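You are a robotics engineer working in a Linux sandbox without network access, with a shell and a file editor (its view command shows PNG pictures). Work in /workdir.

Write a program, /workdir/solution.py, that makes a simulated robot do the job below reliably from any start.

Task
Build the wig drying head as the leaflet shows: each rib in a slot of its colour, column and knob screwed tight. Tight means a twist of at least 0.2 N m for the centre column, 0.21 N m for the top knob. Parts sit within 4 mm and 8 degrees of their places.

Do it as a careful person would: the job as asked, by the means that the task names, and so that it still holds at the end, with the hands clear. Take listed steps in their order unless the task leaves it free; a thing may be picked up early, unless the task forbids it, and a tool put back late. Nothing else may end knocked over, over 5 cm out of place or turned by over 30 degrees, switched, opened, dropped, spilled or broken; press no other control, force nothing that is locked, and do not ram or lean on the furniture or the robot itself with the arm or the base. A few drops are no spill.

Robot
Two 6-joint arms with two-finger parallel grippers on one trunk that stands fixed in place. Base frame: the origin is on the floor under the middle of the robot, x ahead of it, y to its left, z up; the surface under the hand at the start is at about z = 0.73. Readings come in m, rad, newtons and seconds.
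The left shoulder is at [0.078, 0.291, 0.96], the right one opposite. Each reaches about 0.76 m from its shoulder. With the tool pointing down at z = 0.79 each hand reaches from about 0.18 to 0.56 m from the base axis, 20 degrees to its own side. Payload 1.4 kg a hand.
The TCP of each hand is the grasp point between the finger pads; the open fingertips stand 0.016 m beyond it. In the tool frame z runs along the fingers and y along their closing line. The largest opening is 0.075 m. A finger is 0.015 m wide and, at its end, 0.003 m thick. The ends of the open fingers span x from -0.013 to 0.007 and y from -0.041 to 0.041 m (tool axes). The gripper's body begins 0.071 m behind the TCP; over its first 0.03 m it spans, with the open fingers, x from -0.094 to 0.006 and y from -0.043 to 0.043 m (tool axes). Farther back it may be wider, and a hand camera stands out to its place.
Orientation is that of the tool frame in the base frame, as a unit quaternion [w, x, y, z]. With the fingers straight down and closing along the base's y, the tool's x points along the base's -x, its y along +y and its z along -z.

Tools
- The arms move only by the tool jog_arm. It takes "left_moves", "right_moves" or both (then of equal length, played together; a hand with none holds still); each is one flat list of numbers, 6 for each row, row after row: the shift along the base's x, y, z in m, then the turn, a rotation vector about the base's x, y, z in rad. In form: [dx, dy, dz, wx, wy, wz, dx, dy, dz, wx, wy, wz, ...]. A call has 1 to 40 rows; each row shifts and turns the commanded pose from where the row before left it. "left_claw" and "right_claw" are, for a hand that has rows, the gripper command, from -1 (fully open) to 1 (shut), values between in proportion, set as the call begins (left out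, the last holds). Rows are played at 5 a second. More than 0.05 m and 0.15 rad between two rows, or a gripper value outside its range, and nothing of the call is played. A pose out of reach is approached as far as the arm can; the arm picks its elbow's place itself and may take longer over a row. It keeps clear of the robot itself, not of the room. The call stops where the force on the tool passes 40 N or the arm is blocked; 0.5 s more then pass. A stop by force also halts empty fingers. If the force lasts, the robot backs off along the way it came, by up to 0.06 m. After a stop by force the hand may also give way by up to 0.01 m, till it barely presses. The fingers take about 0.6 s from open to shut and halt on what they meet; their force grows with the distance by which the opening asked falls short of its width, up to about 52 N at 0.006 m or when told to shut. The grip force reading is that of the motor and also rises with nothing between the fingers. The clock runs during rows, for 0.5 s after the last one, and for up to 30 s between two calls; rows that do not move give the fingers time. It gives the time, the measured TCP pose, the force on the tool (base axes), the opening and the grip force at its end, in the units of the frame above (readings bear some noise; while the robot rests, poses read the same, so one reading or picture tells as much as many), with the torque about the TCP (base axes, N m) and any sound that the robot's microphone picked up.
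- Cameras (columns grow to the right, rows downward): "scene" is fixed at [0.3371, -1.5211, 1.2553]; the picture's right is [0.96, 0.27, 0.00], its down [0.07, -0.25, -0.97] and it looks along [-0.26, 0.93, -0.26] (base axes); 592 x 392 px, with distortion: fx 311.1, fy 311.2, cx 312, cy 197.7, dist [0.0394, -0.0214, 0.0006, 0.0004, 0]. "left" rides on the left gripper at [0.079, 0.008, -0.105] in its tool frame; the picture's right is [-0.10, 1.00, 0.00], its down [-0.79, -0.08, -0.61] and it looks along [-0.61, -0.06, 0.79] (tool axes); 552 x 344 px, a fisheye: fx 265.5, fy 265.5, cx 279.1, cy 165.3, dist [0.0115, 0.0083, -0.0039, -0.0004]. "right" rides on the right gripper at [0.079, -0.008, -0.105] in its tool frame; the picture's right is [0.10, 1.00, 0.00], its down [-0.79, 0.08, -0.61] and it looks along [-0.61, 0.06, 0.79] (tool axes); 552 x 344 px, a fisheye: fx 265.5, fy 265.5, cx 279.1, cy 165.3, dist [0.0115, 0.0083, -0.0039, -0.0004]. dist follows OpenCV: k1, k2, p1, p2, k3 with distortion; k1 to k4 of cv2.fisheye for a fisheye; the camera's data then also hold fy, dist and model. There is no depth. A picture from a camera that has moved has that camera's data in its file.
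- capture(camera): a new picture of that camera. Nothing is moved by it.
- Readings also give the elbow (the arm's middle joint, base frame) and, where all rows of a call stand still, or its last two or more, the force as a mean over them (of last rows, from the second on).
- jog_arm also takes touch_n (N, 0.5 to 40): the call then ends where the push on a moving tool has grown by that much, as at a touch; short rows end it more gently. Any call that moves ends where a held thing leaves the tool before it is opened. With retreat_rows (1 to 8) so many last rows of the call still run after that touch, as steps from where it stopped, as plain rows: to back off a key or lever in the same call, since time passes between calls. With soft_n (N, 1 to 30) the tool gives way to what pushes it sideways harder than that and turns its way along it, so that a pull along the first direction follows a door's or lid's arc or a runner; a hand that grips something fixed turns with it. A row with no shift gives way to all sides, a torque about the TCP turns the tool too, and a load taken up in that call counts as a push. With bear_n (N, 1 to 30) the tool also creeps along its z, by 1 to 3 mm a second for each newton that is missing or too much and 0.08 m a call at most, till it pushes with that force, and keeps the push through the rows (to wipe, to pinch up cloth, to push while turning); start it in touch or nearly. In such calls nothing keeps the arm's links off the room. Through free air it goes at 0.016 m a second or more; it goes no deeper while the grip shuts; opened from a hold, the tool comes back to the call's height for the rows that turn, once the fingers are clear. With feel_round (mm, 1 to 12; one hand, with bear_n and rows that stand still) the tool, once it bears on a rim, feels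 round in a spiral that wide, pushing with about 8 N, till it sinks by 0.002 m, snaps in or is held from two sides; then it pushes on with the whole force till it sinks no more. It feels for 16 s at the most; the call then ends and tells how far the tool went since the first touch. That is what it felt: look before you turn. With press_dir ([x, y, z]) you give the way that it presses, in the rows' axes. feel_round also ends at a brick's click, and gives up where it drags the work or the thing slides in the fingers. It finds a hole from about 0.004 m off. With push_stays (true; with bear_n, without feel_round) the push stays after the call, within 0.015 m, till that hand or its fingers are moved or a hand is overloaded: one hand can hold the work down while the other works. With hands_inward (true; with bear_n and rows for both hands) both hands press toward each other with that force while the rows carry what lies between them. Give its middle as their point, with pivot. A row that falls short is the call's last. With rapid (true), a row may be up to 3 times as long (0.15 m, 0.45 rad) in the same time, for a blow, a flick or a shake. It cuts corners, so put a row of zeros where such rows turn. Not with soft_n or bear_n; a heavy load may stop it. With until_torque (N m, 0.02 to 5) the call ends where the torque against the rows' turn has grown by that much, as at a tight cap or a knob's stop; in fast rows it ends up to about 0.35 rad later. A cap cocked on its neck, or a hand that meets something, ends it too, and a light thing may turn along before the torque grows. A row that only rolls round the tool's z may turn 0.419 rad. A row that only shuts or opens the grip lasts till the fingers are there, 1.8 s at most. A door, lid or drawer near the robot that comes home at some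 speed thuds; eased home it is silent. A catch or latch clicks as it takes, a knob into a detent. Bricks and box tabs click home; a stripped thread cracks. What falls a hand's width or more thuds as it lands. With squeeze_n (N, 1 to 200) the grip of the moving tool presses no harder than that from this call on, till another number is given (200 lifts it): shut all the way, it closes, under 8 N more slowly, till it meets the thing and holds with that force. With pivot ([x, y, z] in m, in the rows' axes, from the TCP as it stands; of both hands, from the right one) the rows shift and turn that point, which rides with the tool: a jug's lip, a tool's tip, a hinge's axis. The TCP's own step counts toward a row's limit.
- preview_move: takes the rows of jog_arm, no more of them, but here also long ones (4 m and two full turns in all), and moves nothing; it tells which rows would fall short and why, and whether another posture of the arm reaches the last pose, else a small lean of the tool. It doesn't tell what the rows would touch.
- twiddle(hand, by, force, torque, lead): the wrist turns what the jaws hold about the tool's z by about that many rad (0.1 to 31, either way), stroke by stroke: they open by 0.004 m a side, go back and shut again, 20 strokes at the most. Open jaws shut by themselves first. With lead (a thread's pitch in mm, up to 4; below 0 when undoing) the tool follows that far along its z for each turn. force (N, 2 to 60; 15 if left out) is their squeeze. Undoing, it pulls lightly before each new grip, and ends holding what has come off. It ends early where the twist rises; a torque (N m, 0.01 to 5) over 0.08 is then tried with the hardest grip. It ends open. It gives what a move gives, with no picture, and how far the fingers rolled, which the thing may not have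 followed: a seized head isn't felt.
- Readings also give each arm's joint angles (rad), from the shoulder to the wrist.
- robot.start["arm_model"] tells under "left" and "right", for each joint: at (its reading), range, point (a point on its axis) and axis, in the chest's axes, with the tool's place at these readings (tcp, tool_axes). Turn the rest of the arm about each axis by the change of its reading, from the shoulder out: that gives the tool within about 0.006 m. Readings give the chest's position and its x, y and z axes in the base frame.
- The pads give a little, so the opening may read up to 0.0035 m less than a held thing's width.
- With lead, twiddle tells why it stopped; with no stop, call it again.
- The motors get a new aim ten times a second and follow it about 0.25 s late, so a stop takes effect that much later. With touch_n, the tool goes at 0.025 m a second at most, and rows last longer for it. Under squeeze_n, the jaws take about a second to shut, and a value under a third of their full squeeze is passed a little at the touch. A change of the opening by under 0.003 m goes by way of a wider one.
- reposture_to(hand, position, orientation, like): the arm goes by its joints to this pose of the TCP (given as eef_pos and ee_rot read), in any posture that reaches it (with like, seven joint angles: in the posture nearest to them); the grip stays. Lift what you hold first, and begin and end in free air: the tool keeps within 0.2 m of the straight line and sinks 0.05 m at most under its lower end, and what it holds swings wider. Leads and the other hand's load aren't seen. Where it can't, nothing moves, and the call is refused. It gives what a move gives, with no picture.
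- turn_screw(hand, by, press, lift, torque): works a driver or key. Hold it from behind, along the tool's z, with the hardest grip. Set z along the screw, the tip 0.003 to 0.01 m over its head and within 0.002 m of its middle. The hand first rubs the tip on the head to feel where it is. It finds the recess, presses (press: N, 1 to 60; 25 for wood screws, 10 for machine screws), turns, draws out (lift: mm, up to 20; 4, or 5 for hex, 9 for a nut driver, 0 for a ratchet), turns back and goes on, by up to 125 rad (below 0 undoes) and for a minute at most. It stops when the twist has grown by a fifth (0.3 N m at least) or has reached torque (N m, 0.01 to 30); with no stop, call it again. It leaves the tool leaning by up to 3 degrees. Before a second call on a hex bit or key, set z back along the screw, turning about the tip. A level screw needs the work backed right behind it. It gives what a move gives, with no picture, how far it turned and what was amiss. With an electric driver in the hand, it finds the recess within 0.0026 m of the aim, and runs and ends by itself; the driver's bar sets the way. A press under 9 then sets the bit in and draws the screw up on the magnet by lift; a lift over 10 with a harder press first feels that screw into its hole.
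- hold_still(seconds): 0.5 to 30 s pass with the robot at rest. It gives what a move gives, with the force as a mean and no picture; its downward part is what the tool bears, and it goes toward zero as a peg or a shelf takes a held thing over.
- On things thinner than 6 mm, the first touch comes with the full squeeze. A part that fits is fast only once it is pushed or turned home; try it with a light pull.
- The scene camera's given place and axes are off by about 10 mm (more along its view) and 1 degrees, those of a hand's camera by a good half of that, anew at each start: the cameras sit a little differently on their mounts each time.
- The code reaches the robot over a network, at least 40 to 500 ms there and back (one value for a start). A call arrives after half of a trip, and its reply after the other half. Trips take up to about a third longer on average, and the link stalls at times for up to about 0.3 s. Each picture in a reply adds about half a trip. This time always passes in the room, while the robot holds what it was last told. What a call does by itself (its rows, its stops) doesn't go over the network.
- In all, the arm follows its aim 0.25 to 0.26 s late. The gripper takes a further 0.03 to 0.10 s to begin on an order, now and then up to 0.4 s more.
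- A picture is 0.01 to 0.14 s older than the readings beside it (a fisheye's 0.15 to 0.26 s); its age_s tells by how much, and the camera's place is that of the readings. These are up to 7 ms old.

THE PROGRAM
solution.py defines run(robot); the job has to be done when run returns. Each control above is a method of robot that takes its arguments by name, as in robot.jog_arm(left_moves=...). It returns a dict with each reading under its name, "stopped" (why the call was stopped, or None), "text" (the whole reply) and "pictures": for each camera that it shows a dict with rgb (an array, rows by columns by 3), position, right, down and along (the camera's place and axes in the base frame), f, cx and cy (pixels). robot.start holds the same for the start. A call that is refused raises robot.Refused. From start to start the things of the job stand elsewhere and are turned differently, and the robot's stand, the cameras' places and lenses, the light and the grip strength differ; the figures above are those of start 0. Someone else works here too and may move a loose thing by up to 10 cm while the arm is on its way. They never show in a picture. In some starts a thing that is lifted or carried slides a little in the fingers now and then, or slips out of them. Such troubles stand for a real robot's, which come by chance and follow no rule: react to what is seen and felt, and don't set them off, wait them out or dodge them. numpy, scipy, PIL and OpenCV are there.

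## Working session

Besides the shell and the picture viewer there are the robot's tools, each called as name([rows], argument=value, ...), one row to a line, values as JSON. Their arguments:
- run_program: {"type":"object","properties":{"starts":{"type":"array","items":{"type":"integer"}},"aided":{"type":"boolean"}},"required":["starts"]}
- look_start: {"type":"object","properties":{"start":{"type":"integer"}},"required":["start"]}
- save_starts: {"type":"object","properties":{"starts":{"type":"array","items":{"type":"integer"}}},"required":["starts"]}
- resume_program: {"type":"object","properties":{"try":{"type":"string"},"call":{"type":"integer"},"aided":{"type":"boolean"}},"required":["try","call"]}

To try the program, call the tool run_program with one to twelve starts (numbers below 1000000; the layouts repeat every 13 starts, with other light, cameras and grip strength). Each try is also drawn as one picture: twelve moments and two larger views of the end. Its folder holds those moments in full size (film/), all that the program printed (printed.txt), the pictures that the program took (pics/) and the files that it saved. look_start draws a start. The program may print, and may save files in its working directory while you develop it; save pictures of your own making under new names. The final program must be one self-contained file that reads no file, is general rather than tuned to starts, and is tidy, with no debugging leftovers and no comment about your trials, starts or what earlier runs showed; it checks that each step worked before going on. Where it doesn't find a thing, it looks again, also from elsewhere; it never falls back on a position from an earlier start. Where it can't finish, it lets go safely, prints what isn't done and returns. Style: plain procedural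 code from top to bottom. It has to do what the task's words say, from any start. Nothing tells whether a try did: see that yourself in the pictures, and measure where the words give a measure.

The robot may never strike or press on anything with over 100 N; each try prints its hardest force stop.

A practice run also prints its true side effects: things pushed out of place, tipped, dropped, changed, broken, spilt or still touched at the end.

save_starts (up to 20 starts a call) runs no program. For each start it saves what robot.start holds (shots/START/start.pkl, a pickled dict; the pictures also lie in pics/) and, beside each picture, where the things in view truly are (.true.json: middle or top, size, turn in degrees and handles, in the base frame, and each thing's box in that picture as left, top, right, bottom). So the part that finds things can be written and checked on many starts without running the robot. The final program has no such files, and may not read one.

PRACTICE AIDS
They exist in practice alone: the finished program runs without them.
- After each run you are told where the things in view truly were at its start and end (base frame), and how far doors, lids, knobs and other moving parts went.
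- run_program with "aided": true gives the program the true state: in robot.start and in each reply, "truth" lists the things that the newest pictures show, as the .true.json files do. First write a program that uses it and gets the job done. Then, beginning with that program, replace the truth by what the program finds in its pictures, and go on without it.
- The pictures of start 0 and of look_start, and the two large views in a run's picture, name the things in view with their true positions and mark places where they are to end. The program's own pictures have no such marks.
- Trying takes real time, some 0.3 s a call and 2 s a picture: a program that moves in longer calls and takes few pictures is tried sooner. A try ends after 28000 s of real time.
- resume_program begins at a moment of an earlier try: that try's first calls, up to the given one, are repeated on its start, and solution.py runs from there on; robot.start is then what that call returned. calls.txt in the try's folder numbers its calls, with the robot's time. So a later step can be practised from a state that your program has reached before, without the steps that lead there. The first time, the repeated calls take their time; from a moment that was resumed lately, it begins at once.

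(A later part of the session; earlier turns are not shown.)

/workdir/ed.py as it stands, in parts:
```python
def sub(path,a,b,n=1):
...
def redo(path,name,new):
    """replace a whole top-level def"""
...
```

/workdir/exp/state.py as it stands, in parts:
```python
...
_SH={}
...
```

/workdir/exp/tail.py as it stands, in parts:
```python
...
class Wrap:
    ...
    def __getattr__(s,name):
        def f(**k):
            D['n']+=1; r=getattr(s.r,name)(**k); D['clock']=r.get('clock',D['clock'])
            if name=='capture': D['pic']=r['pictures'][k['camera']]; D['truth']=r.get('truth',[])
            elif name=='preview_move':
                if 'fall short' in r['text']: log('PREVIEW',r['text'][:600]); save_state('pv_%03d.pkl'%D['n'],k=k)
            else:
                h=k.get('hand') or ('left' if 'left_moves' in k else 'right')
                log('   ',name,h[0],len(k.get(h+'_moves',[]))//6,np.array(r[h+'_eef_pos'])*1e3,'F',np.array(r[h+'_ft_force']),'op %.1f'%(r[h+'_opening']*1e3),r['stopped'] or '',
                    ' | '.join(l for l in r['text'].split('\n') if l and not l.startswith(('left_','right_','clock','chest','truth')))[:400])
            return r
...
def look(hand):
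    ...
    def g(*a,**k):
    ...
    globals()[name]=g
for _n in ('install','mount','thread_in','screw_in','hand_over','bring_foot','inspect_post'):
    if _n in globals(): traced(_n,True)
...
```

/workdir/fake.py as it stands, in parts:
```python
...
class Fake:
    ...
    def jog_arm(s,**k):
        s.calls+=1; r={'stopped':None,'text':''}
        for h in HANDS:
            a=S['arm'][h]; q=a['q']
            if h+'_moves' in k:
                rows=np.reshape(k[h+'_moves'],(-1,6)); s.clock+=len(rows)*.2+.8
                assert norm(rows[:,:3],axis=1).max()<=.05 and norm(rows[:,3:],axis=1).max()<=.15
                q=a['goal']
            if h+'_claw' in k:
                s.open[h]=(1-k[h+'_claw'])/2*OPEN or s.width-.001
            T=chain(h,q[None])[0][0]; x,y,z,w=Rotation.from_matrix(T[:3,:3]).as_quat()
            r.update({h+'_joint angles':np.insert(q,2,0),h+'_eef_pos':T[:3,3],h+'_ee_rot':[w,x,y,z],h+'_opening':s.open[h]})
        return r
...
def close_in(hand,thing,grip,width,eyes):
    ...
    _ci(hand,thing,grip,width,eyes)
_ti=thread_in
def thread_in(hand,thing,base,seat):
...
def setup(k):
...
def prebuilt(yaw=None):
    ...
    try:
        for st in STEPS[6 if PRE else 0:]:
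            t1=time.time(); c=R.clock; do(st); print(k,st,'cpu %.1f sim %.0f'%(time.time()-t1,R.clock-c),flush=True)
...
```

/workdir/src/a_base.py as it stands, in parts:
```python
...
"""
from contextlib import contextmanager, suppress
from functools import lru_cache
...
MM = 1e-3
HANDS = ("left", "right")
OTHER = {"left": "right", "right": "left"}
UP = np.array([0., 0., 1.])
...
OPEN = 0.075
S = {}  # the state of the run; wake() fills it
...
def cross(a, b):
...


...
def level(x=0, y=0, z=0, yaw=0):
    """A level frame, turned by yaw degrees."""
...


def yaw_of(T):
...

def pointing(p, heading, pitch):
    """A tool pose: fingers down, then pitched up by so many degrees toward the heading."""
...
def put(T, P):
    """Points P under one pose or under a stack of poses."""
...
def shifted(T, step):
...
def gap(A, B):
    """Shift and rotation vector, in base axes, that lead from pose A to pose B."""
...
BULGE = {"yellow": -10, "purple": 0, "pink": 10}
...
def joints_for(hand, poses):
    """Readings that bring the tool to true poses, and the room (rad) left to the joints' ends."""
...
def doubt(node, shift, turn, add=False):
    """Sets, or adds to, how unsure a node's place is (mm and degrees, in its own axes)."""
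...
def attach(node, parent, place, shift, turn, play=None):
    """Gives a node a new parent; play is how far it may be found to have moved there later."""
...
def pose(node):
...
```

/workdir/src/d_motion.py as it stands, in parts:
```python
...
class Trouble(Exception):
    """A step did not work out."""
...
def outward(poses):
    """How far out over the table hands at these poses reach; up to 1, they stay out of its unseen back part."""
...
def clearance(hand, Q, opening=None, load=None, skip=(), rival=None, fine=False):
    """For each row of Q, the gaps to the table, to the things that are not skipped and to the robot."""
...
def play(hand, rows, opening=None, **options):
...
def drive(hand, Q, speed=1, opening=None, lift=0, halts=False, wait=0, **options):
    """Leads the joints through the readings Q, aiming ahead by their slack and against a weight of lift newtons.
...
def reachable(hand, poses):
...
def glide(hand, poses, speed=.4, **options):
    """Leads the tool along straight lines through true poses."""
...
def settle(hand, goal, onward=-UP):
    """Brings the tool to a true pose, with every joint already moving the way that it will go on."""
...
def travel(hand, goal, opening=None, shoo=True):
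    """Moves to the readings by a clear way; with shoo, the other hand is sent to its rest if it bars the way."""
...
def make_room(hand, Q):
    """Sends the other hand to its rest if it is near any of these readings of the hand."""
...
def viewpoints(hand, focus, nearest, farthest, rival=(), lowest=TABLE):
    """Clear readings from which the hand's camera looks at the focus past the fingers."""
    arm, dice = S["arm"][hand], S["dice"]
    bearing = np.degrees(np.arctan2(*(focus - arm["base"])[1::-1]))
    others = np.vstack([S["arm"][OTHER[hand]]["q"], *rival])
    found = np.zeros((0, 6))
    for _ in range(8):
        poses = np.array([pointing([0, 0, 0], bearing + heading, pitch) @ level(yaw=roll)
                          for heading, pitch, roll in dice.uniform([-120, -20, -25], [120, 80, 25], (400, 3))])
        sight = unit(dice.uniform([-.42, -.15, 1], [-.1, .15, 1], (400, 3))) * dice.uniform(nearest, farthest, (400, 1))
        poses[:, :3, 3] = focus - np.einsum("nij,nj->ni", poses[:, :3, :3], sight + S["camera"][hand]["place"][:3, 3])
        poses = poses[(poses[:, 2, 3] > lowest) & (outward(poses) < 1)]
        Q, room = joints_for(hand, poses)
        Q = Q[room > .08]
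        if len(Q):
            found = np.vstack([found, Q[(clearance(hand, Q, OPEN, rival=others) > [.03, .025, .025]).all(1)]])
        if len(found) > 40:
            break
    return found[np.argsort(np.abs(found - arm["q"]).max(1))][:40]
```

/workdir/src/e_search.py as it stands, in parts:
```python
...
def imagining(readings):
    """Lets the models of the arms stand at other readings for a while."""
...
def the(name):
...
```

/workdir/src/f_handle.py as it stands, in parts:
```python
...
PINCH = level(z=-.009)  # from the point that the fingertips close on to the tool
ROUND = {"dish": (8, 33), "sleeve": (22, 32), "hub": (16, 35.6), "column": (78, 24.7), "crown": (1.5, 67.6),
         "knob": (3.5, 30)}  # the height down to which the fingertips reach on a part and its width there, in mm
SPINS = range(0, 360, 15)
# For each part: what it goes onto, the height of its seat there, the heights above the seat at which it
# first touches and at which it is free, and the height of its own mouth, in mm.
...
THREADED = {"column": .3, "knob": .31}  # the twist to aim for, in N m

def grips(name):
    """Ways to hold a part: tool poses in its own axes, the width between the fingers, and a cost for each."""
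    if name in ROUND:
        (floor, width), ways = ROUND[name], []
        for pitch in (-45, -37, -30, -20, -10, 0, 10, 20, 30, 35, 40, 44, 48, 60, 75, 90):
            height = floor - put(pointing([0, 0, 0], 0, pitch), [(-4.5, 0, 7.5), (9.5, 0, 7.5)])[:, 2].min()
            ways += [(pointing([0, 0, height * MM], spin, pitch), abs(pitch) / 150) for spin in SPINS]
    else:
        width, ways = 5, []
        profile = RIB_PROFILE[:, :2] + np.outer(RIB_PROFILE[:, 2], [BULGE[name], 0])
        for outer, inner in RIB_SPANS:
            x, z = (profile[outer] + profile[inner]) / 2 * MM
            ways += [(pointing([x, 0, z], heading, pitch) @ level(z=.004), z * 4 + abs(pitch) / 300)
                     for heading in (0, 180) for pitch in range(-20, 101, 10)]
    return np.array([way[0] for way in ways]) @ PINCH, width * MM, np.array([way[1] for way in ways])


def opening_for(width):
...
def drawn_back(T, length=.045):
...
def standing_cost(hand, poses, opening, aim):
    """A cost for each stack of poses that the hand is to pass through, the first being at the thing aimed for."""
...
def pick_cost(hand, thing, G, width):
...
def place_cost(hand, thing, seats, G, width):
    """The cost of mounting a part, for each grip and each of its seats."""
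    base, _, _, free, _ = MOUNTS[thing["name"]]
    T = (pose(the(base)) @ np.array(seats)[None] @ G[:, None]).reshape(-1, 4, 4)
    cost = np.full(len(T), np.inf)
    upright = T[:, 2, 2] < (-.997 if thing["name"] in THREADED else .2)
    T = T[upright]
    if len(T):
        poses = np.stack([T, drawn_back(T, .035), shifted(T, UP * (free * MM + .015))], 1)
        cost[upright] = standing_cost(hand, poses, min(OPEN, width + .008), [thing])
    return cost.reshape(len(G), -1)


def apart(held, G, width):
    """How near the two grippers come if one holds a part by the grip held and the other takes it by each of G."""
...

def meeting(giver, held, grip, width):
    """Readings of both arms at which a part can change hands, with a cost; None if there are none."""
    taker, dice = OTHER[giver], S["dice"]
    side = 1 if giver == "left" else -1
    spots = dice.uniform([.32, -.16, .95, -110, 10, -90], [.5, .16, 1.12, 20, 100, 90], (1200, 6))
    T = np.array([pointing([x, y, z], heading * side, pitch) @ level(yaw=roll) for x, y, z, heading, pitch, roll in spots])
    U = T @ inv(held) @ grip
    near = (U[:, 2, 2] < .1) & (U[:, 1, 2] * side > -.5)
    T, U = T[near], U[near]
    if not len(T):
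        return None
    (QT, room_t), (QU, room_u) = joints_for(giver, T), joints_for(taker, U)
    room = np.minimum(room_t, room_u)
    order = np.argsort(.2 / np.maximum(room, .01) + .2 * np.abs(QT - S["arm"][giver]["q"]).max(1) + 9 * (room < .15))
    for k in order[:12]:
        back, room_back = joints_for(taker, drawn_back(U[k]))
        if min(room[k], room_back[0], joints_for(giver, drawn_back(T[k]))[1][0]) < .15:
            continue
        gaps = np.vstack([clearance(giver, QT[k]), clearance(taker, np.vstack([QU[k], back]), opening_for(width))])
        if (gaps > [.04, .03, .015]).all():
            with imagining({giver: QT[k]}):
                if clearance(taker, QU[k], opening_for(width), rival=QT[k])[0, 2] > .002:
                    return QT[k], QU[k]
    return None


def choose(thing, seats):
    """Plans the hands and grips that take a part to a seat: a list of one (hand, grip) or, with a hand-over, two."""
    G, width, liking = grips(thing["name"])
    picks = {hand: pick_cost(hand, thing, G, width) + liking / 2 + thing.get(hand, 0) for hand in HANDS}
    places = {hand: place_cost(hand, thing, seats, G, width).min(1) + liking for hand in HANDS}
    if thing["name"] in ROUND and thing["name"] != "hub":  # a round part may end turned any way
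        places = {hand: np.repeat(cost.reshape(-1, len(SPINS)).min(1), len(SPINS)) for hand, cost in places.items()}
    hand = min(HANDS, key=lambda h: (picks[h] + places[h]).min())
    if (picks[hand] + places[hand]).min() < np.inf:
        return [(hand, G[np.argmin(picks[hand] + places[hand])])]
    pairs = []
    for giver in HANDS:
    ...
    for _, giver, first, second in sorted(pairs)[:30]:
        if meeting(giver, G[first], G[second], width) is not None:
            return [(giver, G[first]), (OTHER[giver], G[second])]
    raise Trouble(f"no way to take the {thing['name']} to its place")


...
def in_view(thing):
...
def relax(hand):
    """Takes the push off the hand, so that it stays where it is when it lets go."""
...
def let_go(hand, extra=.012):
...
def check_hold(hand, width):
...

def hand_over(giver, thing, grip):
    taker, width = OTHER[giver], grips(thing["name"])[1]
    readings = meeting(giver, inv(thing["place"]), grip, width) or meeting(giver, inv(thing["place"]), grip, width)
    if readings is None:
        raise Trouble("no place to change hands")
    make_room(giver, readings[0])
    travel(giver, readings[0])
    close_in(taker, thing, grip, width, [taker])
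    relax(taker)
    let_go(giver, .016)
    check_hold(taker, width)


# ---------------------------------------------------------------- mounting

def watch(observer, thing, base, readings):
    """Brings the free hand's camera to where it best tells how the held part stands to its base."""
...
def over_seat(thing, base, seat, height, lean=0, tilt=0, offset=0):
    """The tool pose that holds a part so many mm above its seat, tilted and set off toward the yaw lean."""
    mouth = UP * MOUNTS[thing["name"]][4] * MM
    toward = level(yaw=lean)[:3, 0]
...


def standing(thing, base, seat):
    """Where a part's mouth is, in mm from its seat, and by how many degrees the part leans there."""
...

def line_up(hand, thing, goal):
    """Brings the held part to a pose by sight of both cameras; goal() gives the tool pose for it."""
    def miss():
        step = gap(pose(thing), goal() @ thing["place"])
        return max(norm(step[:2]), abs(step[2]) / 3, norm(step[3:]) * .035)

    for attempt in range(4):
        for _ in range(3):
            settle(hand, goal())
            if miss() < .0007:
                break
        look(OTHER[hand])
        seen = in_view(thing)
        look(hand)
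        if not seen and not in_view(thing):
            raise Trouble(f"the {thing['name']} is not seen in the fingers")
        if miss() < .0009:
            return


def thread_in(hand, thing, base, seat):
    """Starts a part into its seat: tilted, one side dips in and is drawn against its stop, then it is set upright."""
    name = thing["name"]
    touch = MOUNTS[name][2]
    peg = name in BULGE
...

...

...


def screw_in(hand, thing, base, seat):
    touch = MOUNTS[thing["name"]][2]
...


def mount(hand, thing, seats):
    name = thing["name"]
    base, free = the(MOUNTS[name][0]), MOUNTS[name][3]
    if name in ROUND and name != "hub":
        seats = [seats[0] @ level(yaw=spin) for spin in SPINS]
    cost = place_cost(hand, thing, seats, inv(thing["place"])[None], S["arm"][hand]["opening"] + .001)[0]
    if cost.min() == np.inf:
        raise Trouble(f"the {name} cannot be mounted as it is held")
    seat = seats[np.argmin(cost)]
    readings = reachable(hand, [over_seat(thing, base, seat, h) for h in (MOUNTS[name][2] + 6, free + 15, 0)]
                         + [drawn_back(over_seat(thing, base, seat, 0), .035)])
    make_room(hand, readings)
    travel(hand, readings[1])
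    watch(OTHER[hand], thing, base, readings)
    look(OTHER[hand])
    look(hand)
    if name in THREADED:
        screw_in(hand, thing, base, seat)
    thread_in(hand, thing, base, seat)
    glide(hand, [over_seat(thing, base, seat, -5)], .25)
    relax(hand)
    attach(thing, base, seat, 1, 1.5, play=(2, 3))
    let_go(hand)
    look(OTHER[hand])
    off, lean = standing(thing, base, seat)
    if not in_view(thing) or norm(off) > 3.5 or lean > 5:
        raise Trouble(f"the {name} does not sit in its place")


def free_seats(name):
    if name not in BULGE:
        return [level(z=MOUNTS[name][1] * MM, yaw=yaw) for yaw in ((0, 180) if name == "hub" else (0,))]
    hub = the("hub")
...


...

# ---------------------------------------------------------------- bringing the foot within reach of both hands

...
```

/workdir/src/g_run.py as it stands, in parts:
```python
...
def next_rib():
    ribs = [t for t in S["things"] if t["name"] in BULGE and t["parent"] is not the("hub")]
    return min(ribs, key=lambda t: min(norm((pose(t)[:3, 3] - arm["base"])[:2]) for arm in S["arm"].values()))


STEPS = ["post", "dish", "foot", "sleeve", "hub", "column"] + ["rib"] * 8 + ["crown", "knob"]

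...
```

```bash
cd /workdir && python3 - <<'E'
from ed import *
s=open('src/f_handle.py').read()
a=s.index("# For each part: what it goes onto"); b=s.index("\n\n\ndef grips")
s=s[:a]+'''# For each part: what it goes onto, the height of its seat there, the heights above the seat at which it first
# touches, at which it is free and at which it comes to rest by itself, and the height of its own mouth, in mm.
Mount = namedtuple("Mount", "base seat touch free rest mouth")
MOUNTS = {"dish": Mount("foot", 15.9, 82.4, 96, 0, 0), "sleeve": Mount("foot", 33.9, 64.4, 78, 0, 0),
          "hub": Mount("foot", 74, 24.3, 38, 0, 0), "column": Mount("foot", 99.9, 12.1, 12.1, 5.2, 0),
          "crown": Mount("column", 97, 18, 25, 0, 7), "knob": Mount("column", 109.8, 12.2, 12.2, 5.2, 0),
          **dict.fromkeys(BULGE, Mount("hub", 0, 12, 12, 0, 0))}'''+s[b:]
s=s.replace('''    base, _, _, free, _ = MOUNTS[thing["name"]]
    T = (pose(the(base)) @ np.array(seats)[None] @ G[:, None]).reshape(-1, 4, 4)
    cost = np.full(len(T), np.inf)
    upright = T[:, 2, 2] < (-.997 if thing["name"] in THREADED else .2)
    T = T[upright]
    if len(T):
        poses = np.stack([T, drawn_back(T, .035), shifted(T, UP * (free * MM + .015))], 1)
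        cost[upright] = standing_cost(hand, poses, min(OPEN, width + .008), [thing])
    return cost.reshape(len(G), -1)
''','''    how = MOUNTS[thing["name"]]
    T = (pose(the(how.base)) @ np.array(seats)[None] @ G[:, None]).reshape(-1, 4, 4)
    poses = np.stack([T, drawn_back(T, .035), shifted(T, UP * (how.free + 15) * MM)], 1)
    return standing_cost(hand, poses, min(OPEN, width + .008), [thing]).reshape(len(G), -1)
''')
s=s.replace('MOUNTS[thing["name"]][4]','MOUNTS[thing["name"]].mouth').replace('MOUNTS[name][1]','MOUNTS[name].seat')
open('src/f_handle.py','w').write(s)
sub('a',"from contextlib","from collections import namedtuple\nfrom contextlib")
sub('f','''        for pitch in (-45, -37, -30, -20, -10, 0, 10, 20, 30, 35, 40, 44, 48, 60, 75, 90):
            height = floor - put(pointing([0, 0, 0], 0, pitch), [(-4.5, 0, 7.5), (9.5, 0, 7.5)])[:, 2].min()
            ways += [(pointing([0, 0, height * MM], spin, pitch), abs(pitch) / 150) for spin in SPINS]
''','''        for pitch in (-45, -37, -30, -20, -10, 0, 10, 20, 30, 35, 40, 44, 48, 60, 75, 90):
            ways += [(round_grip(floor, spin, pitch), abs(pitch) / 150) for spin in SPINS]
''')
sub('f','''def grips(name):''','''def round_grip(floor, spin, pitch):
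    height = floor - put(pointing([0, 0, 0], 0, pitch), [(-4.5, 0, 7.5), (9.5, 0, 7.5)])[:, 2].min()
    return pointing([0, 0, height * MM], spin, pitch)


def grips(name):''')
redo('f','line_up','''
def line_up(hand, thing, goal):
    """Brings the held part to a pose by sight of both cameras; goal() gives the tool pose for it."""
    def miss():
        step = gap(pose(thing), goal() @ thing["place"])
        return max(norm(step[:2]), abs(step[2]) / 4, norm(step[3:]) * .02)

    for attempt in range(4):
        for _ in range(3):
            if miss() > .0008:
                settle(hand, goal())
        before = pose(thing)
        look(OTHER[hand])
        seen = in_view(thing)
        look(hand)
        if not seen and not in_view(thing):
            raise Trouble(f"the {thing['name']} is not seen in the fingers")
        if miss() < .001 + .0003 * attempt:
            return
        if norm(gap(before, pose(thing))[:3]) < .0006:
            settle(hand, goal())
            if miss() < .001:
                return
''')
redo('f','thread_in','''
def leanings(hand, thing, base, seat):
    """The ways in which the hand can lean a part over its seat, as yaws there, the easiest first."""
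    name = thing["name"]
    if name in ROUND and name != "hub":
        leans = np.arange(0, 360, 45) - yaw_of(seat)
    else:
        leans = np.array([40, 140, 220, 320])  # a corner goes first
    touch, opening = MOUNTS[name].touch, S["arm"][hand]["opening"]
    poses = [[over_seat(thing, base, seat, touch + h, lean, 8) for h in (-3, 7)] for lean in leans]
    cost = standing_cost(hand, np.array(poses), opening, [thing])
    if cost.min() == np.inf:
        raise Trouble(f"no room to start the {name}")
    return leans[np.argsort(cost)][:np.sum(cost < np.inf)]


def thread_in(hand, thing, base, seat):
    """Starts a part into its seat: tilted, one side dips in and is drawn against its stop, then it is set upright."""
    name = thing["name"]
    touch = MOUNTS[name].touch
    leans = leanings(hand, thing, base, seat)
    offset = -2 if name in BULGE else 2
    for attempt in range(5):
        def at(height, tilt, offset):
            return over_seat(thing, base, seat, touch + height, leans[attempt // 2 % len(leans)], tilt, offset)

        line_up(hand, thing, lambda: at(6, 7.5, offset))
        glide(hand, [at(-3, 7.5, offset)], .15)
        glide(hand, [at(-4, 7.5, -3.5 * offset), at(-7, 0, -3.5 * offset), at(-9, 0, 0)], .15)
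        if standing(thing, base, seat)[0][2] < touch - 3.5:
            return
        relax(hand)
        glide(hand, [shifted(pose(S["tool"][hand]), UP * .008)])
    raise Trouble(f"the {name} does not go in")
''')
redo('f','screw_in','')
redo('f','mount','''
def mount(hand, thing, seats):
    name = thing["name"]
    how = MOUNTS[name]
    base = the(how.base)
    if name in ROUND and name != "hub":
        seats = [seats[0] @ level(yaw=spin) for spin in SPINS]
    cost = place_cost(hand, thing, seats, inv(thing["place"])[None], S["arm"][hand]["opening"] + .001)[0]
    if cost.min() == np.inf:
        raise Trouble(f"the {name} cannot be mounted as it is held")
    seat = seats[np.argmin(cost)]
    readings = reachable(hand, [over_seat(thing, base, seat, h) for h in (how.touch + 6, how.free + 15, 0)]
                         + [drawn_back(over_seat(thing, base, seat, 0), .035)])
    make_room(hand, readings)
    travel(hand, readings[1])
    watch(OTHER[hand], thing, base, readings)
    look(OTHER[hand])
    look(hand)
    thread_in(hand, thing, base, seat)
    glide(hand, [over_seat(thing, base, seat, how.rest - 5)], .25)
    relax(hand)
    attach(thing, base, shifted(seat, UP * how.rest * MM), 1, 1.5, play=(2, 3))
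    let_go(hand)
    look(OTHER[hand])
    off, lean = standing(thing, base, seat)
    if not in_view(thing) or norm(off - UP * how.rest) > 3.5 or lean > 5:
        raise Trouble(f"the {name} does not sit in its place")
''')
sub('f','''# ---------------------------------------------------------------- bringing the foot''','''# ---------------------------------------------------------------- screwing

THREAD_PITCH = 1.25  # mm
STROKE_STEP = 8  # degrees
TIGHT = .3  # N m beyond the idle reading: half as much again as is asked for


def turning_poses(thing, spins, pitch):
    T = pose(thing)
    floor = {"column": 70, "knob": 4}[thing["name"]]
    return np.array([level(*T[:3, 3]) @ round_grip(floor, spin, pitch) @ PINCH for spin in spins])


def longest_stroke(thing, opening):
    """The hand, headings and pitch that turn a part clockwise the farthest in one go."""
    spins, strokes = np.arange(360, -360, -STROKE_STEP), []
    for hand in HANDS:
        for pitch in (0, 7, 14, 21, 30):
            T = turning_poses(thing, spins, pitch)
            Q = joints_for(hand, T)[0]
            good = np.flatnonzero(standing_cost(hand, np.stack([T, shifted(T, UP * .005)], 1), opening, []) < np.inf)
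            breaks = (np.diff(good) > 1) | (np.abs(np.diff(Q[good], axis=0)).max(1, initial=0) > .3)
            run = max(np.split(good, np.flatnonzero(breaks) + 1), key=len)[:28]
            strokes.append((len(run) - pitch / 3, hand, spins[run], pitch))
    _, hand, spins, pitch = max(strokes, key=lambda stroke: stroke[0])
    if len(spins) < 8:
        raise Trouble(f"no room to turn the {thing['name']}")
    return hand, spins, pitch


def screw_home(thing):
    """Turns a part down its stud, stroke by stroke. The squeeze limits the twist: beyond it the fingers slip."""
    name = thing["name"]
    width = ROUND[name][1] * MM
    opening = width + .022
    hand, spins, pitch = longest_stroke(thing, opening)
    arm, seat = S["arm"][hand], free_seats(name)[0]

    def readings(spins):
        return reachable(hand, turning_poses(thing, spins, pitch))

    def stroke(back, forth, squeeze):
        """Goes back with open fingers and turns the part forth; gives the twist that is felt at the end."""
        drive(hand, readings(back), 1, opening, wait=2)
        arm["trim"] = np.clip(arm["trim"] + .5 * (arm["goal"] - arm["q"]), -.03, .03)
        drive(hand, readings(forth), 1, 0, wait=6, squeeze_n=squeeze)
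        if abs(arm["opening"] - width) > .004:
            raise Trouble(f"the fingers have missed the {name}")
        return S["reply"][hand + "_torque"][2]

    make_room(hand, readings(spins))
    first = turning_poses(thing, spins[:1], pitch)[0]
    travel(hand, reachable(hand, drawn_back(first, .035))[0], opening)
    look(hand)
    glide(hand, [first])
    look(hand)
    try:
        idle = .06
        for k in range(int(2.2 * MOUNTS[name].rest / THREAD_PITCH * 360 / np.ptp(spins))):
            if stroke(spins[::-1] if k else spins[:1], spins, .27 / width * 2) > idle + .12:
                break
            down = min(THREAD_PITCH * np.ptp(spins) / 360, standing(thing, thing["parent"], seat)[0][2])
            thing["place"] = shifted(thing["place"], -UP * down * MM)
        middle = np.clip(np.argmin(np.abs(readings(spins)[:, 5])), 3, len(spins) - 4)
        short, back = spins[middle - 3:middle + 4], spins[:middle - 4 if middle > 3 else None:-1]
        for squeeze in np.array([.33, .39, .46, .54, .63]) / width * 2:
            twist = stroke(back, short, squeeze) - idle
            back = short[::-1]
            if twist > TIGHT:
                print(f"the {name} is tight: {twist:.2f} N m")
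                return
        raise Trouble(f"the {name} does not get tight")
    finally:
        play(hand, np.zeros((2, 6)), opening, squeeze_n=200)
        glide(hand, [drawn_back(pose(S["tool"][hand]), .035)])
        doubt(the("foot"), [1.5, 1.5, 0], [0, 0, 3], add=True)
        doubt(thing, [0, 0, 2], 0, add=True)
        look(hand)


# ---------------------------------------------------------------- bringing the foot''')
sub('g','"hub", "column"] + ["rib"] * 8 + ["crown", "knob"]','"hub", "column", "screw column"] + ["rib"] * 8 + ["crown", "knob", "screw knob"]')
sub('g','''    else:
        install''','''    elif step.startswith("screw"):
        screw_home(the(step.split()[1]))
    else:
        install''')
sub('g',"return min(ribs,","return max(ribs,")
sub('exp/tail.py',"'screw_in',","'screw_home',")
sub('exp/tail.py',"""'op %.1f'%(r[h+'_opening']*1e3),""","""'op %.1f'%(r[h+'_opening']*1e3),'Tz %.2f g %.0f'%(r[h+'_torque'][2],r[h+'_finger_force']) if 'squeeze_n' in k else '',""")
sub('fake.py',"r.update({h+'_joint","s.turns=getattr(s,'turns',0)+('squeeze_n' in k); r[h+'_torque']=[0,0,.5*(s.turns%16>10)]\n            r.update({h+'_joint")
sub('fake.py',"_ti=thread_in","""_ls=longest_stroke
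def longest_stroke(t,o):
    r=_ls(t,o); S['robot'].width=o-.022; S['robot'].turns=0; print('   stroke',r[0],r[1][[0,-1]],r[2]); return r
_ti=thread_in""")
sub('fake.py',"STEPS[6 if","STEPS[7 if")
E
grep -n "MOUNTS\[[a-z\"\[]*\]*\]\[" src/*.py; (python3 fake.py 0 > v/f0.txt 2>&1 &  python3 fake.py 9 > v/f9.txt 2>&1; wait); cut -c1-170 v/f0.txt v/f9.txt
```

```text
0 post cpu 3.6 sim 6
   take l dish at [ 3.  1. 25.] pitch 20 head -40 [0.26 0.16 0.76] room [0.7]
   put  l slot 56 pitch 20 head 71 room [0.53] gaps [ 23.9    8.25 211.04] eye [ -54.6  -272.66  -38.05]
0 dish cpu 6.3 sim 33
   take l foot at [ 0.  0. 84.] pitch 0 head -109 [0.48 0.07 0.81] room [0.42]
0 foot cpu 1.4 sim 26
   take l sleeve at [ 2.  0. 39.] pitch 10 head -66 [0.23 0.3  0.77] room [0.49]
   put  l slot 36 pitch 10 head 51 room [0.56] gaps [ 55.9    9.24 102.83] eye [  25.03 -260.98   22.85]
0 sleeve cpu 8.6 sim 30
   take r hub at [ 0.  0. 32.] pitch 0 head -54 [ 0.47 -0.15  0.76] room [0.7]
   put  r slot -24 pitch 0 head -39 room [0.56] gaps [90.    9.55 97.2 ] eye [-24.2  286.56  50.97]
0 hub cpu 9.8 sim 32
   take r column at [-1. -3. 97.] pitch 20 head 7 [ 0.52 -0.3   0.83] room [0.96]
   put  r slot -24 pitch 20 head 51 room [0.69] gaps [177.9  60.  131.2] eye [-66.2  241.44 109.65]
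0 column cpu 6.0 sim 26
Traceback (most recent call last):
  File "/workdir/fake.py", line 69, in <module>
    t1=time.time(); c=R.clock; do(st); print(k,st,'cpu %.1f sim %.0f'%(time.time()-t1,R.clock-c),flush=True)
                               ~~^^^^
  File "/workdir/src/g_run.py", line 20, in do
    screw_home(the(step.split()[1]))
    ~~~~~~~~~~^^^^^^^^^^^^^^^^^^^^^^
  File "/workdir/src/f_handle.py", line 410, in screw_home
    if stroke(spins[::-1] if k else spins[:1], spins, .27 / width * 2) > idle + .12:
       ~~~~~~^^^^^^^^^^^^^^^^^^^^^^^^^^^^^^^^^^^^^^^^^^^^^^^^^^^^^^^^^
  File "/workdir/src/f_handle.py", line 399, in stroke
    return S["reply"][hand + "_torque"][2]
           ~~~~~~~~~~^^^^^^^^^^^^^^^^^^
KeyError: 'left_torque'
9 post cpu 18.3 sim 10
   take l dish at [ 3.  1. 25.] pitch 20 head -40 [0.26 0.16 0.76] room [0.7]
      way 1.6 s 2
TROUBLE 9 dish no place for the right hand to go to
  File "/workdir/src/f_handle.py", line 348, in install
    mount(plan[-1][0], thing, seats)
    ~~~~~^^^^^^^^^^^^^^^^^^^^^^^^^^^
  File "/workdir/src/f_handle.py", line 320, in mount
    watch(OTHER[hand], thing, base, readings)
    ~~~~~^^^^^^^^^^^^^^^^^^^^^^^^^^^^^^^^^^^^
  File "/workdir/src/f_handle.py", line 229, in watch
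    travel_to_any(observer, sorted(viewpoints(observer, focus, .19, .3, readings), key=unsure), OPEN, shoo=False)
    ~~~~~~~~~~~~~^^^^^^^^^^^^^^^^^^^^^^^^^^^^^^^^^^^^^^^^^^^^^^^^^^^^^^^^^^^^^^^^^^^^^^^^^^^^^^^^^^^^^^^^^^^^^^^^
  File "/workdir/src/d_motion.py", line 298, in travel_to_any
    raise Trouble(f"no place for the {hand} hand to go to")

total 9 cpu 26 sim 27 calls 11 looks 4Traceback (most recent call last):
  File "<stdin>", line 218, in <module>
  File "/workdir/ed.py", line 2, in sub
    path=path if '/' in path else [f for f in __import__('glob').glob('/workdir/src/%s_*.py'%path)][0]
                                  ~~~~~~~~~~~~~~~~~~~~~~~~~~~~~~~~~~~~~~~~~~~~~~~~~~~~~~~~~~~~~~~~~^^^
IndexError: list index out of range
```

```bash
cd /workdir && python3 - <<'E'
from ed import *
sub('./fake.py',"r.update({h+'_joint","s.turns=getattr(s,'turns',0)+('squeeze_n' in k); r[h+'_torque']=[0,0,.5*(s.turns>14)]\n            r.update({h+'_joint")
sub('./fake.py',"_ti=thread_in","""_ls=longest_stroke
def longest_stroke(t,o):
    r=_ls(t,o); S['robot'].width=o-.022; S['robot'].turns=0; print('   stroke',r[0],r[1][[0,-1]],r[2]); return r
_ti=thread_in""")
sub('./fake.py',"STEPS[6 if","STEPS[7 if")
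sub('d','''    for _ in range(8):
        poses''','''    for attempt in range(12):
        poses''')
sub('d',"* dice.uniform(nearest, farthest, (400, 1))","* dice.uniform(nearest, farthest + .012 * attempt, (400, 1))")
sub('d',"if len(found) > 40:","if len(found) > 40 - 3 * attempt:")
E
(python3 fake.py 0 > v/f0.txt 2>&1 &  python3 fake.py 9 > v/f9.txt 2>&1; wait); cut -c1-170 v/f0.txt v/f9.txt
```

```text
0 post cpu 2.5 sim 5
   take l dish at [ 3.  1. 25.] pitch 20 head -40 [0.26 0.16 0.76] room [0.7]
      way 2.9 s 3
   put  l slot 56 pitch 20 head 71 room [0.53] gaps [ 23.9    8.25 211.04] eye [-119.08 -250.86   45.19]
0 dish cpu 7.9 sim 28
   take l foot at [ 0.  0. 84.] pitch 0 head -109 [0.48 0.07 0.81] room [0.42]
      way 2.5 s 3
0 foot cpu 3.5 sim 25
   take l sleeve at [ 2.  0. 39.] pitch 10 head -66 [0.23 0.3  0.77] room [0.49]
   put  l slot 36 pitch 10 head 51 room [0.56] gaps [ 55.9    9.24 102.83] eye [  77.93 -233.62   26.87]
0 sleeve cpu 6.8 sim 30
   take r hub at [ 0.  0. 32.] pitch 0 head -54 [ 0.47 -0.15  0.76] room [0.7]
   put  r slot -24 pitch 0 head -39 room [0.56] gaps [90.    9.55 97.2 ] eye [ 72.2  241.99  55.08]
0 hub cpu 8.8 sim 32
   take r column at [-1. -3. 97.] pitch 20 head 7 [ 0.52 -0.3   0.83] room [0.96]
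   put  r slot -24 pitch 20 head 51 room [0.69] gaps [177.9  60.  131.2] eye [-75.38 249.55 138.72]
0 column cpu 7.2 sim 31
   stroke left [  72 -144] 0
the column is tight: 0.44 N m
0 screw column cpu 4.5 sim 127
   take r pink at [-31.   0. 115.] pitch 80 head 43 [ 0.76 -0.18  0.85] room [0.28]
TROUBLE 0 rib no place to change hands
  File "/workdir/fake.py", line 73, in <module>
    t1=time.time(); c=R.clock; do(st); print(k,st,'cpu %.1f sim %.0f'%(time.time()-t1,R.clock-c),flush=True)
                               ~~^^^^
  File "/workdir/src/g_run.py", line 22, in do
    install(next_rib() if step == "rib" else the(step))
    ~~~~~~~^^^^^^^^^^^^^^^^^^^^^^^^^^^^^^^^^^^^^^^^^^^^
  File "/workdir/src/f_handle.py", line 347, in install
    hand_over(plan[0][0], thing, plan[1][1])
    ~~~~~~~~~^^^^^^^^^^^^^^^^^^^^^^^^^^^^^^^
  File "/workdir/src/f_handle.py", line 199, in hand_over
    raise Trouble("no place to change hands")

total 0 cpu 47 sim 288 calls 105 looks 38
9 post cpu 3.6 sim 6
   take l dish at [ 3.  1. 25.] pitch 20 head -40 [0.26 0.16 0.76] room [0.7]
   put  l slot -145 pitch 20 head -130 room [0.53] gaps [ 23.9    8.25 172.74] eye [-108.32 -352.56  111.73]
9 dish cpu 8.9 sim 33
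   take l foot at [ 0.  0. 84.] pitch 0 head 35 [0.47 0.07 0.81] room [0.38]
      way 0.5 s 4
9 foot cpu 1.3 sim 22
   take l sleeve at [ 0.  0. 38.] pitch 0 head 93 [0.25 0.34 0.77] room [0.44]
   put  l slot -99 pitch 0 head 21 room [0.76] gaps [55.9  11.   66.58] eye [  -6.99 -224.04  -30.92]
9 sleeve cpu 7.9 sim 28
   take r hub at [ 0.  0. 32.] pitch 0 head -25 [ 0.48 -0.17  0.76] room [0.61]
   put  r slot -69 pitch 0 head -39 room [0.56] gaps [90.    9.14 97.19] eye [ 41.7  237.04  65.  ]
9 hub cpu 9.0 sim 31
   take r column at [-2. -2. 97.] pitch 20 head -2 [ 0.52 -0.32  0.83] room [0.95]
   put  r slot 6 pitch 20 head 51 room [0.69] gaps [177.9   60.   131.05] eye [-34.81 211.35  23.71]
9 column cpu 6.8 sim 26
   stroke left [  72 -144] 0
the column is tight: 0.44 N m
9 screw column cpu 4.4 sim 128
   take r pink at [-31.   0. 114.] pitch 90 head 58 [ 0.73 -0.18  0.85] room [0.38]
TROUBLE 9 rib no place to change hands
  File "/workdir/fake.py", line 73, in <module>
    t1=time.time(); c=R.clock; do(st); print(k,st,'cpu %.1f sim %.0f'%(time.time()-t1,R.clock-c),flush=True)
                               ~~^^^^
  File "/workdir/src/g_run.py", line 22, in do
    install(next_rib() if step == "rib" else the(step))
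    ~~~~~~~^^^^^^^^^^^^^^^^^^^^^^^^^^^^^^^^^^^^^^^^^^^^
  File "/workdir/src/f_handle.py", line 347, in install
    hand_over(plan[0][0], thing, plan[1][1])
    ~~~~~~~~~^^^^^^^^^^^^^^^^^^^^^^^^^^^^^^^
  File "/workdir/src/f_handle.py", line 199, in hand_over
    raise Trouble("no place to change hands")

total 9 cpu 48 sim 285 calls 104 looks 38
```

```bash
cd /workdir && python3 - <<'E'
from ed import *
redo('f','meeting','''
def meeting(giver, held, grip, width):
    """A pose of the giving hand at which a part can change hands with room in all joints; None if there is none."""
    taker, dice = OTHER[giver], S["dice"]
    side = 1 if giver == "left" else -1
    low, high = np.array([.33, -.15, .98, -130, 0, -110]), np.array([.52, .15, 1.14, 30, 120, 110])

    def rated(spots):
        T = np.array([pointing(s[:3], s[3] * side, s[4]) @ level(yaw=s[5]) for s in spots])
        U = T @ inv(held) @ grip
        room = np.minimum(joints_for(giver, T)[1], joints_for(taker, U)[1]).clip(max=.5)
        return room - np.maximum(outward(T), outward(U)).clip(min=1) + 1, T, U

    spots = dice.uniform(low, high, (700, 6))
    for spread in (.12, .06):
        best = spots[np.argsort(-rated(spots)[0])[:12]]
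        spots = np.clip(np.vstack([best, np.repeat(best, 15, 0) + dice.normal(0, spread, (180, 6)) * (high - low)]), low, high)
    room, T, U = rated(spots)
    for k in np.argsort(-room)[:20]:
        (QT, giving), (QU, taking) = (joints_for(hand, [V, drawn_back(V)]) for hand, V in ((giver, T[k]), (taker, U[k])))
        if min(*giving, *taking) > .12:
            gaps = [clearance(giver, QT, load=put(inv(held), thing_points)), clearance(taker, QU, opening_for(width))]
            if (np.vstack(gaps) > [.04, .03, .015]).all():
                with imagining({giver: QT[0]}):
                    if clearance(taker, QU, opening_for(width), rival=QT[0])[:, 2].min() > .002:
                        return T[k]
    return None
'''.replace('def meeting(giver, held, grip, width):','def meeting(giver, thing, held, grip, width):').replace('put(inv(held), thing_points)','put(inv(held), thing["shape"][0]["corners"])'))
sub('f',"if meeting(giver, G[first], G[second], width) is not None:\n            return [(giver, G[first]), (OTHER[giver], G[second])]",
 "if meeting(giver, thing, G[first], G[second], width) is not None:\n            return [(giver, G[first]), (OTHER[giver], G[second])]")
redo('f','hand_over','''
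def hand_over(giver, thing, grip):
    taker, width = OTHER[giver], grips(thing["name"])[1]
    place = meeting(giver, thing, inv(thing["place"]), grip, width)
    if place is None:
        raise Trouble("no place to change hands")
    readings = reachable(giver, place)
    make_room(giver, readings)
    travel(giver, readings[0])
    close_in(taker, thing, grip, width, [taker])
    relax(taker)
    let_go(giver, .016)
    check_hold(taker, width)
''')
E
cat > w6.py <<'E'
exec(open('fake.py').read().split("if __name__")[0])
setup(int(sys.argv[1])); prebuilt(); t=next_rib(); G,width,lik=grips(t['name'])
def desc(g): return '(%3.0f,%3.0f) ang %4.0f cam %+d'%(g[0,3]*1e3,g[2,3]*1e3,np.degrees(np.arctan2(-g[0,2],-g[2,2])),np.sign(np.cross(g[:3,2],g[:3,0])[1]))
pk=pick_cost('right',t,G,width)+lik/2; pl={h:place_cost(h,t,free_seats(t['name']),G,width)+lik[:,None] for h in HANDS}
print(t['name'],pose(t)[:3,3],yaw_of(pose(t)))
for i in np.argsort(pk)[:6]: print('pick',desc(G[i]),'%.2f'%pk[i])
i=np.argmin(pk); ok=np.flatnonzero(pl['left'].min(1)<np.inf); ap=apart(G[i],G[ok],width)
for j,a in sorted(zip(ok,ap),key=lambda x:pl['left'][x[0]].min())[:24]:
    t0=time.time(); T=meeting('right',t,G[i],G[j],width); s=''
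    if T is not None:
        U=T@inv(G[i])@G[j]; qa,ra=joints_for('right',T); qb,rb=joints_for('left',U)
        with imagining({'right':qa[0]}): c=clearance('left',qb,.021,rival=qa[0])[0,2]
        s='%s z %s %s room %.2f %.2f gap %.0f'%(T[:3,3],T[:3,2],U[:3,2],ra[0],rb[0],c*1e3+20)
    print('put',desc(G[j]),pl['left'][j],'apart %.0f'%(a*1e3),'%.1fs'%(time.time()-t0),s)
E
python3 w6.py 0
```

```text
pink [ 0.79 -0.16  0.74] 43.0
pick (-31,115) ang  -80 cam +1 1.32
pick (-31,114) ang  -90 cam +1 2.23
pick ( 33, 51) ang   20 cam +1 inf
pick ( 33, 51) ang   10 cam +1 inf
pick ( 30, 51) ang  -20 cam +1 inf
pick ( 29, 51) ang  -30 cam +1 inf
put ( 33, 51) ang   20 cam +1 [0.62  inf] apart 31 1.0s [0.46 0.09 1.11] z [0.2  0.98 0.1 ] [ 0.81 -0.29 -0.5 ] room 0.72 0.59 gap 36
put ( 33, 51) ang   20 cam -1 [0.64  inf] apart 17 1.9s 
put ( 36, 74) ang   20 cam +1 [0.68  inf] apart 49 1.0s [ 0.35 -0.12  1.01] z [ 0.77  0.3  -0.57] [-0.25 -0.84 -0.48] room 0.75 0.54 gap 52
put ( 35, 74) ang   10 cam +1 [0.68 1.33] apart 30 1.0s [ 0.36 -0.14  1.06] z [ 0.93  0.04 -0.36] [-0.08 -0.95 -0.31] room 0.71 0.58 gap 33
put ( 34, 51) ang   30 cam -1 [0.69  inf] apart 31 1.0s [ 0.5  -0.03  1.  ] z [ 0.36  0.73 -0.58] [ 0.17 -0.89 -0.43] room 1.01 0.69 gap 32
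put ( 36, 74) ang   20 cam -1 [0.7 inf] apart 25 1.2s [ 0.48 -0.12  1.07] z [ 0.43  0.86 -0.28] [ 0.53 -0.64 -0.55] room 0.65 0.81 gap 28
put ( 30, 89) ang   10 cam +1 [0.71  inf] apart 38 1.1s [0.42 0.14 1.07] z [ 0.65  0.72 -0.25] [ 0.58 -0.68 -0.45] room 1.01 0.73 gap 34
put ( 37, 73) ang   30 cam -1 [0.72  inf] apart 34 1.2s [0.35 0.14 1.11] z [ 0.3   0.79 -0.53] [ 0.39 -0.84 -0.38] room 0.88 0.57 gap 40
put ( 29, 90) ang   -0 cam +1 [0.74 0.9 ] apart 19 1.8s 
put ( 30, 89) ang   20 cam +1 [0.74  inf] apart 39 1.0s [0.42 0.03 1.03] z [0.79 0.61 0.01] [ 0.28 -0.63 -0.73] room 0.59 0.73 gap 45
put ( 30, 89) ang   20 cam -1 [0.75  inf] apart 23 1.0s [ 0.41 -0.03  0.99] z [ 0.57  0.47 -0.67] [ 0.21 -0.95 -0.22] room 1.02 0.68 gap 34
put ( 34, 74) ang   -0 cam +1 [0.76 0.89] apart 13 1.6s 
put ( 35, 74) ang   10 cam -1 [0.76  inf] apart 14 1.8s 
put ( 30, 89) ang   10 cam -1 [0.78  inf] apart 14 1.9s 
put ( 31, 89) ang   30 cam -1 [0.78  inf] apart 29 1.1s [ 0.38 -0.14  1.03] z [ 0.21  0.8  -0.56] [-0.13 -0.8  -0.58] room 0.69 0.76 gap 39
put ( 35, 50) ang   40 cam -1 [0.79  inf] apart 42 1.1s [0.43 0.   1.04] z [ 0.13  0.81 -0.57] [ 0.07 -0.91 -0.41] room 0.83 0.55 gap 44
put ( 10,107) ang   -0 cam +1 [0.79 0.97] apart 15 1.8s 
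put ( 33, 51) ang   10 cam +1 [0.8  1.09] apart 14 2.0s 
put ( 38, 73) ang   40 cam -1 [0.8 inf] apart 42 1.2s [ 0.47 -0.08  1.12] z [ 0.41  0.88 -0.25] [ 0.24 -0.83 -0.51] room 0.73 0.67 gap 50
put ( 11,107) ang   10 cam +1 [0.8 inf] apart 17 1.1s [ 0.37 -0.05  1.12] z [ 0.81  0.54 -0.24] [ 0.26 -0.69 -0.67] room 0.88 0.68 gap 26
put ( 32, 88) ang   40 cam -1 [0.84  inf] apart 34 1.2s [0.45 0.12 1.  ] z [ 0.17  0.88 -0.44] [ 0.46 -0.82 -0.34] room 0.96 0.60 gap 43
put ( 28, 89) ang  -10 cam +1 [0.87 0.87] apart 10 1.8s 
put ( 12,107) ang   20 cam +1 [0.89  inf] apart 16 1.1s [0.43 0.1  1.03] z [0.3  0.95 0.06] [ 0.77 -0.39 -0.51] room 0.51 0.60 gap 29
put ( 13,106) ang   40 cam -1 [0.91  inf] apart 14 1.1s [ 0.46 -0.02  1.1 ] z [ 0.22  0.97 -0.13] [ 0.33 -0.68 -0.66] room 0.56 0.71 gap 29
```

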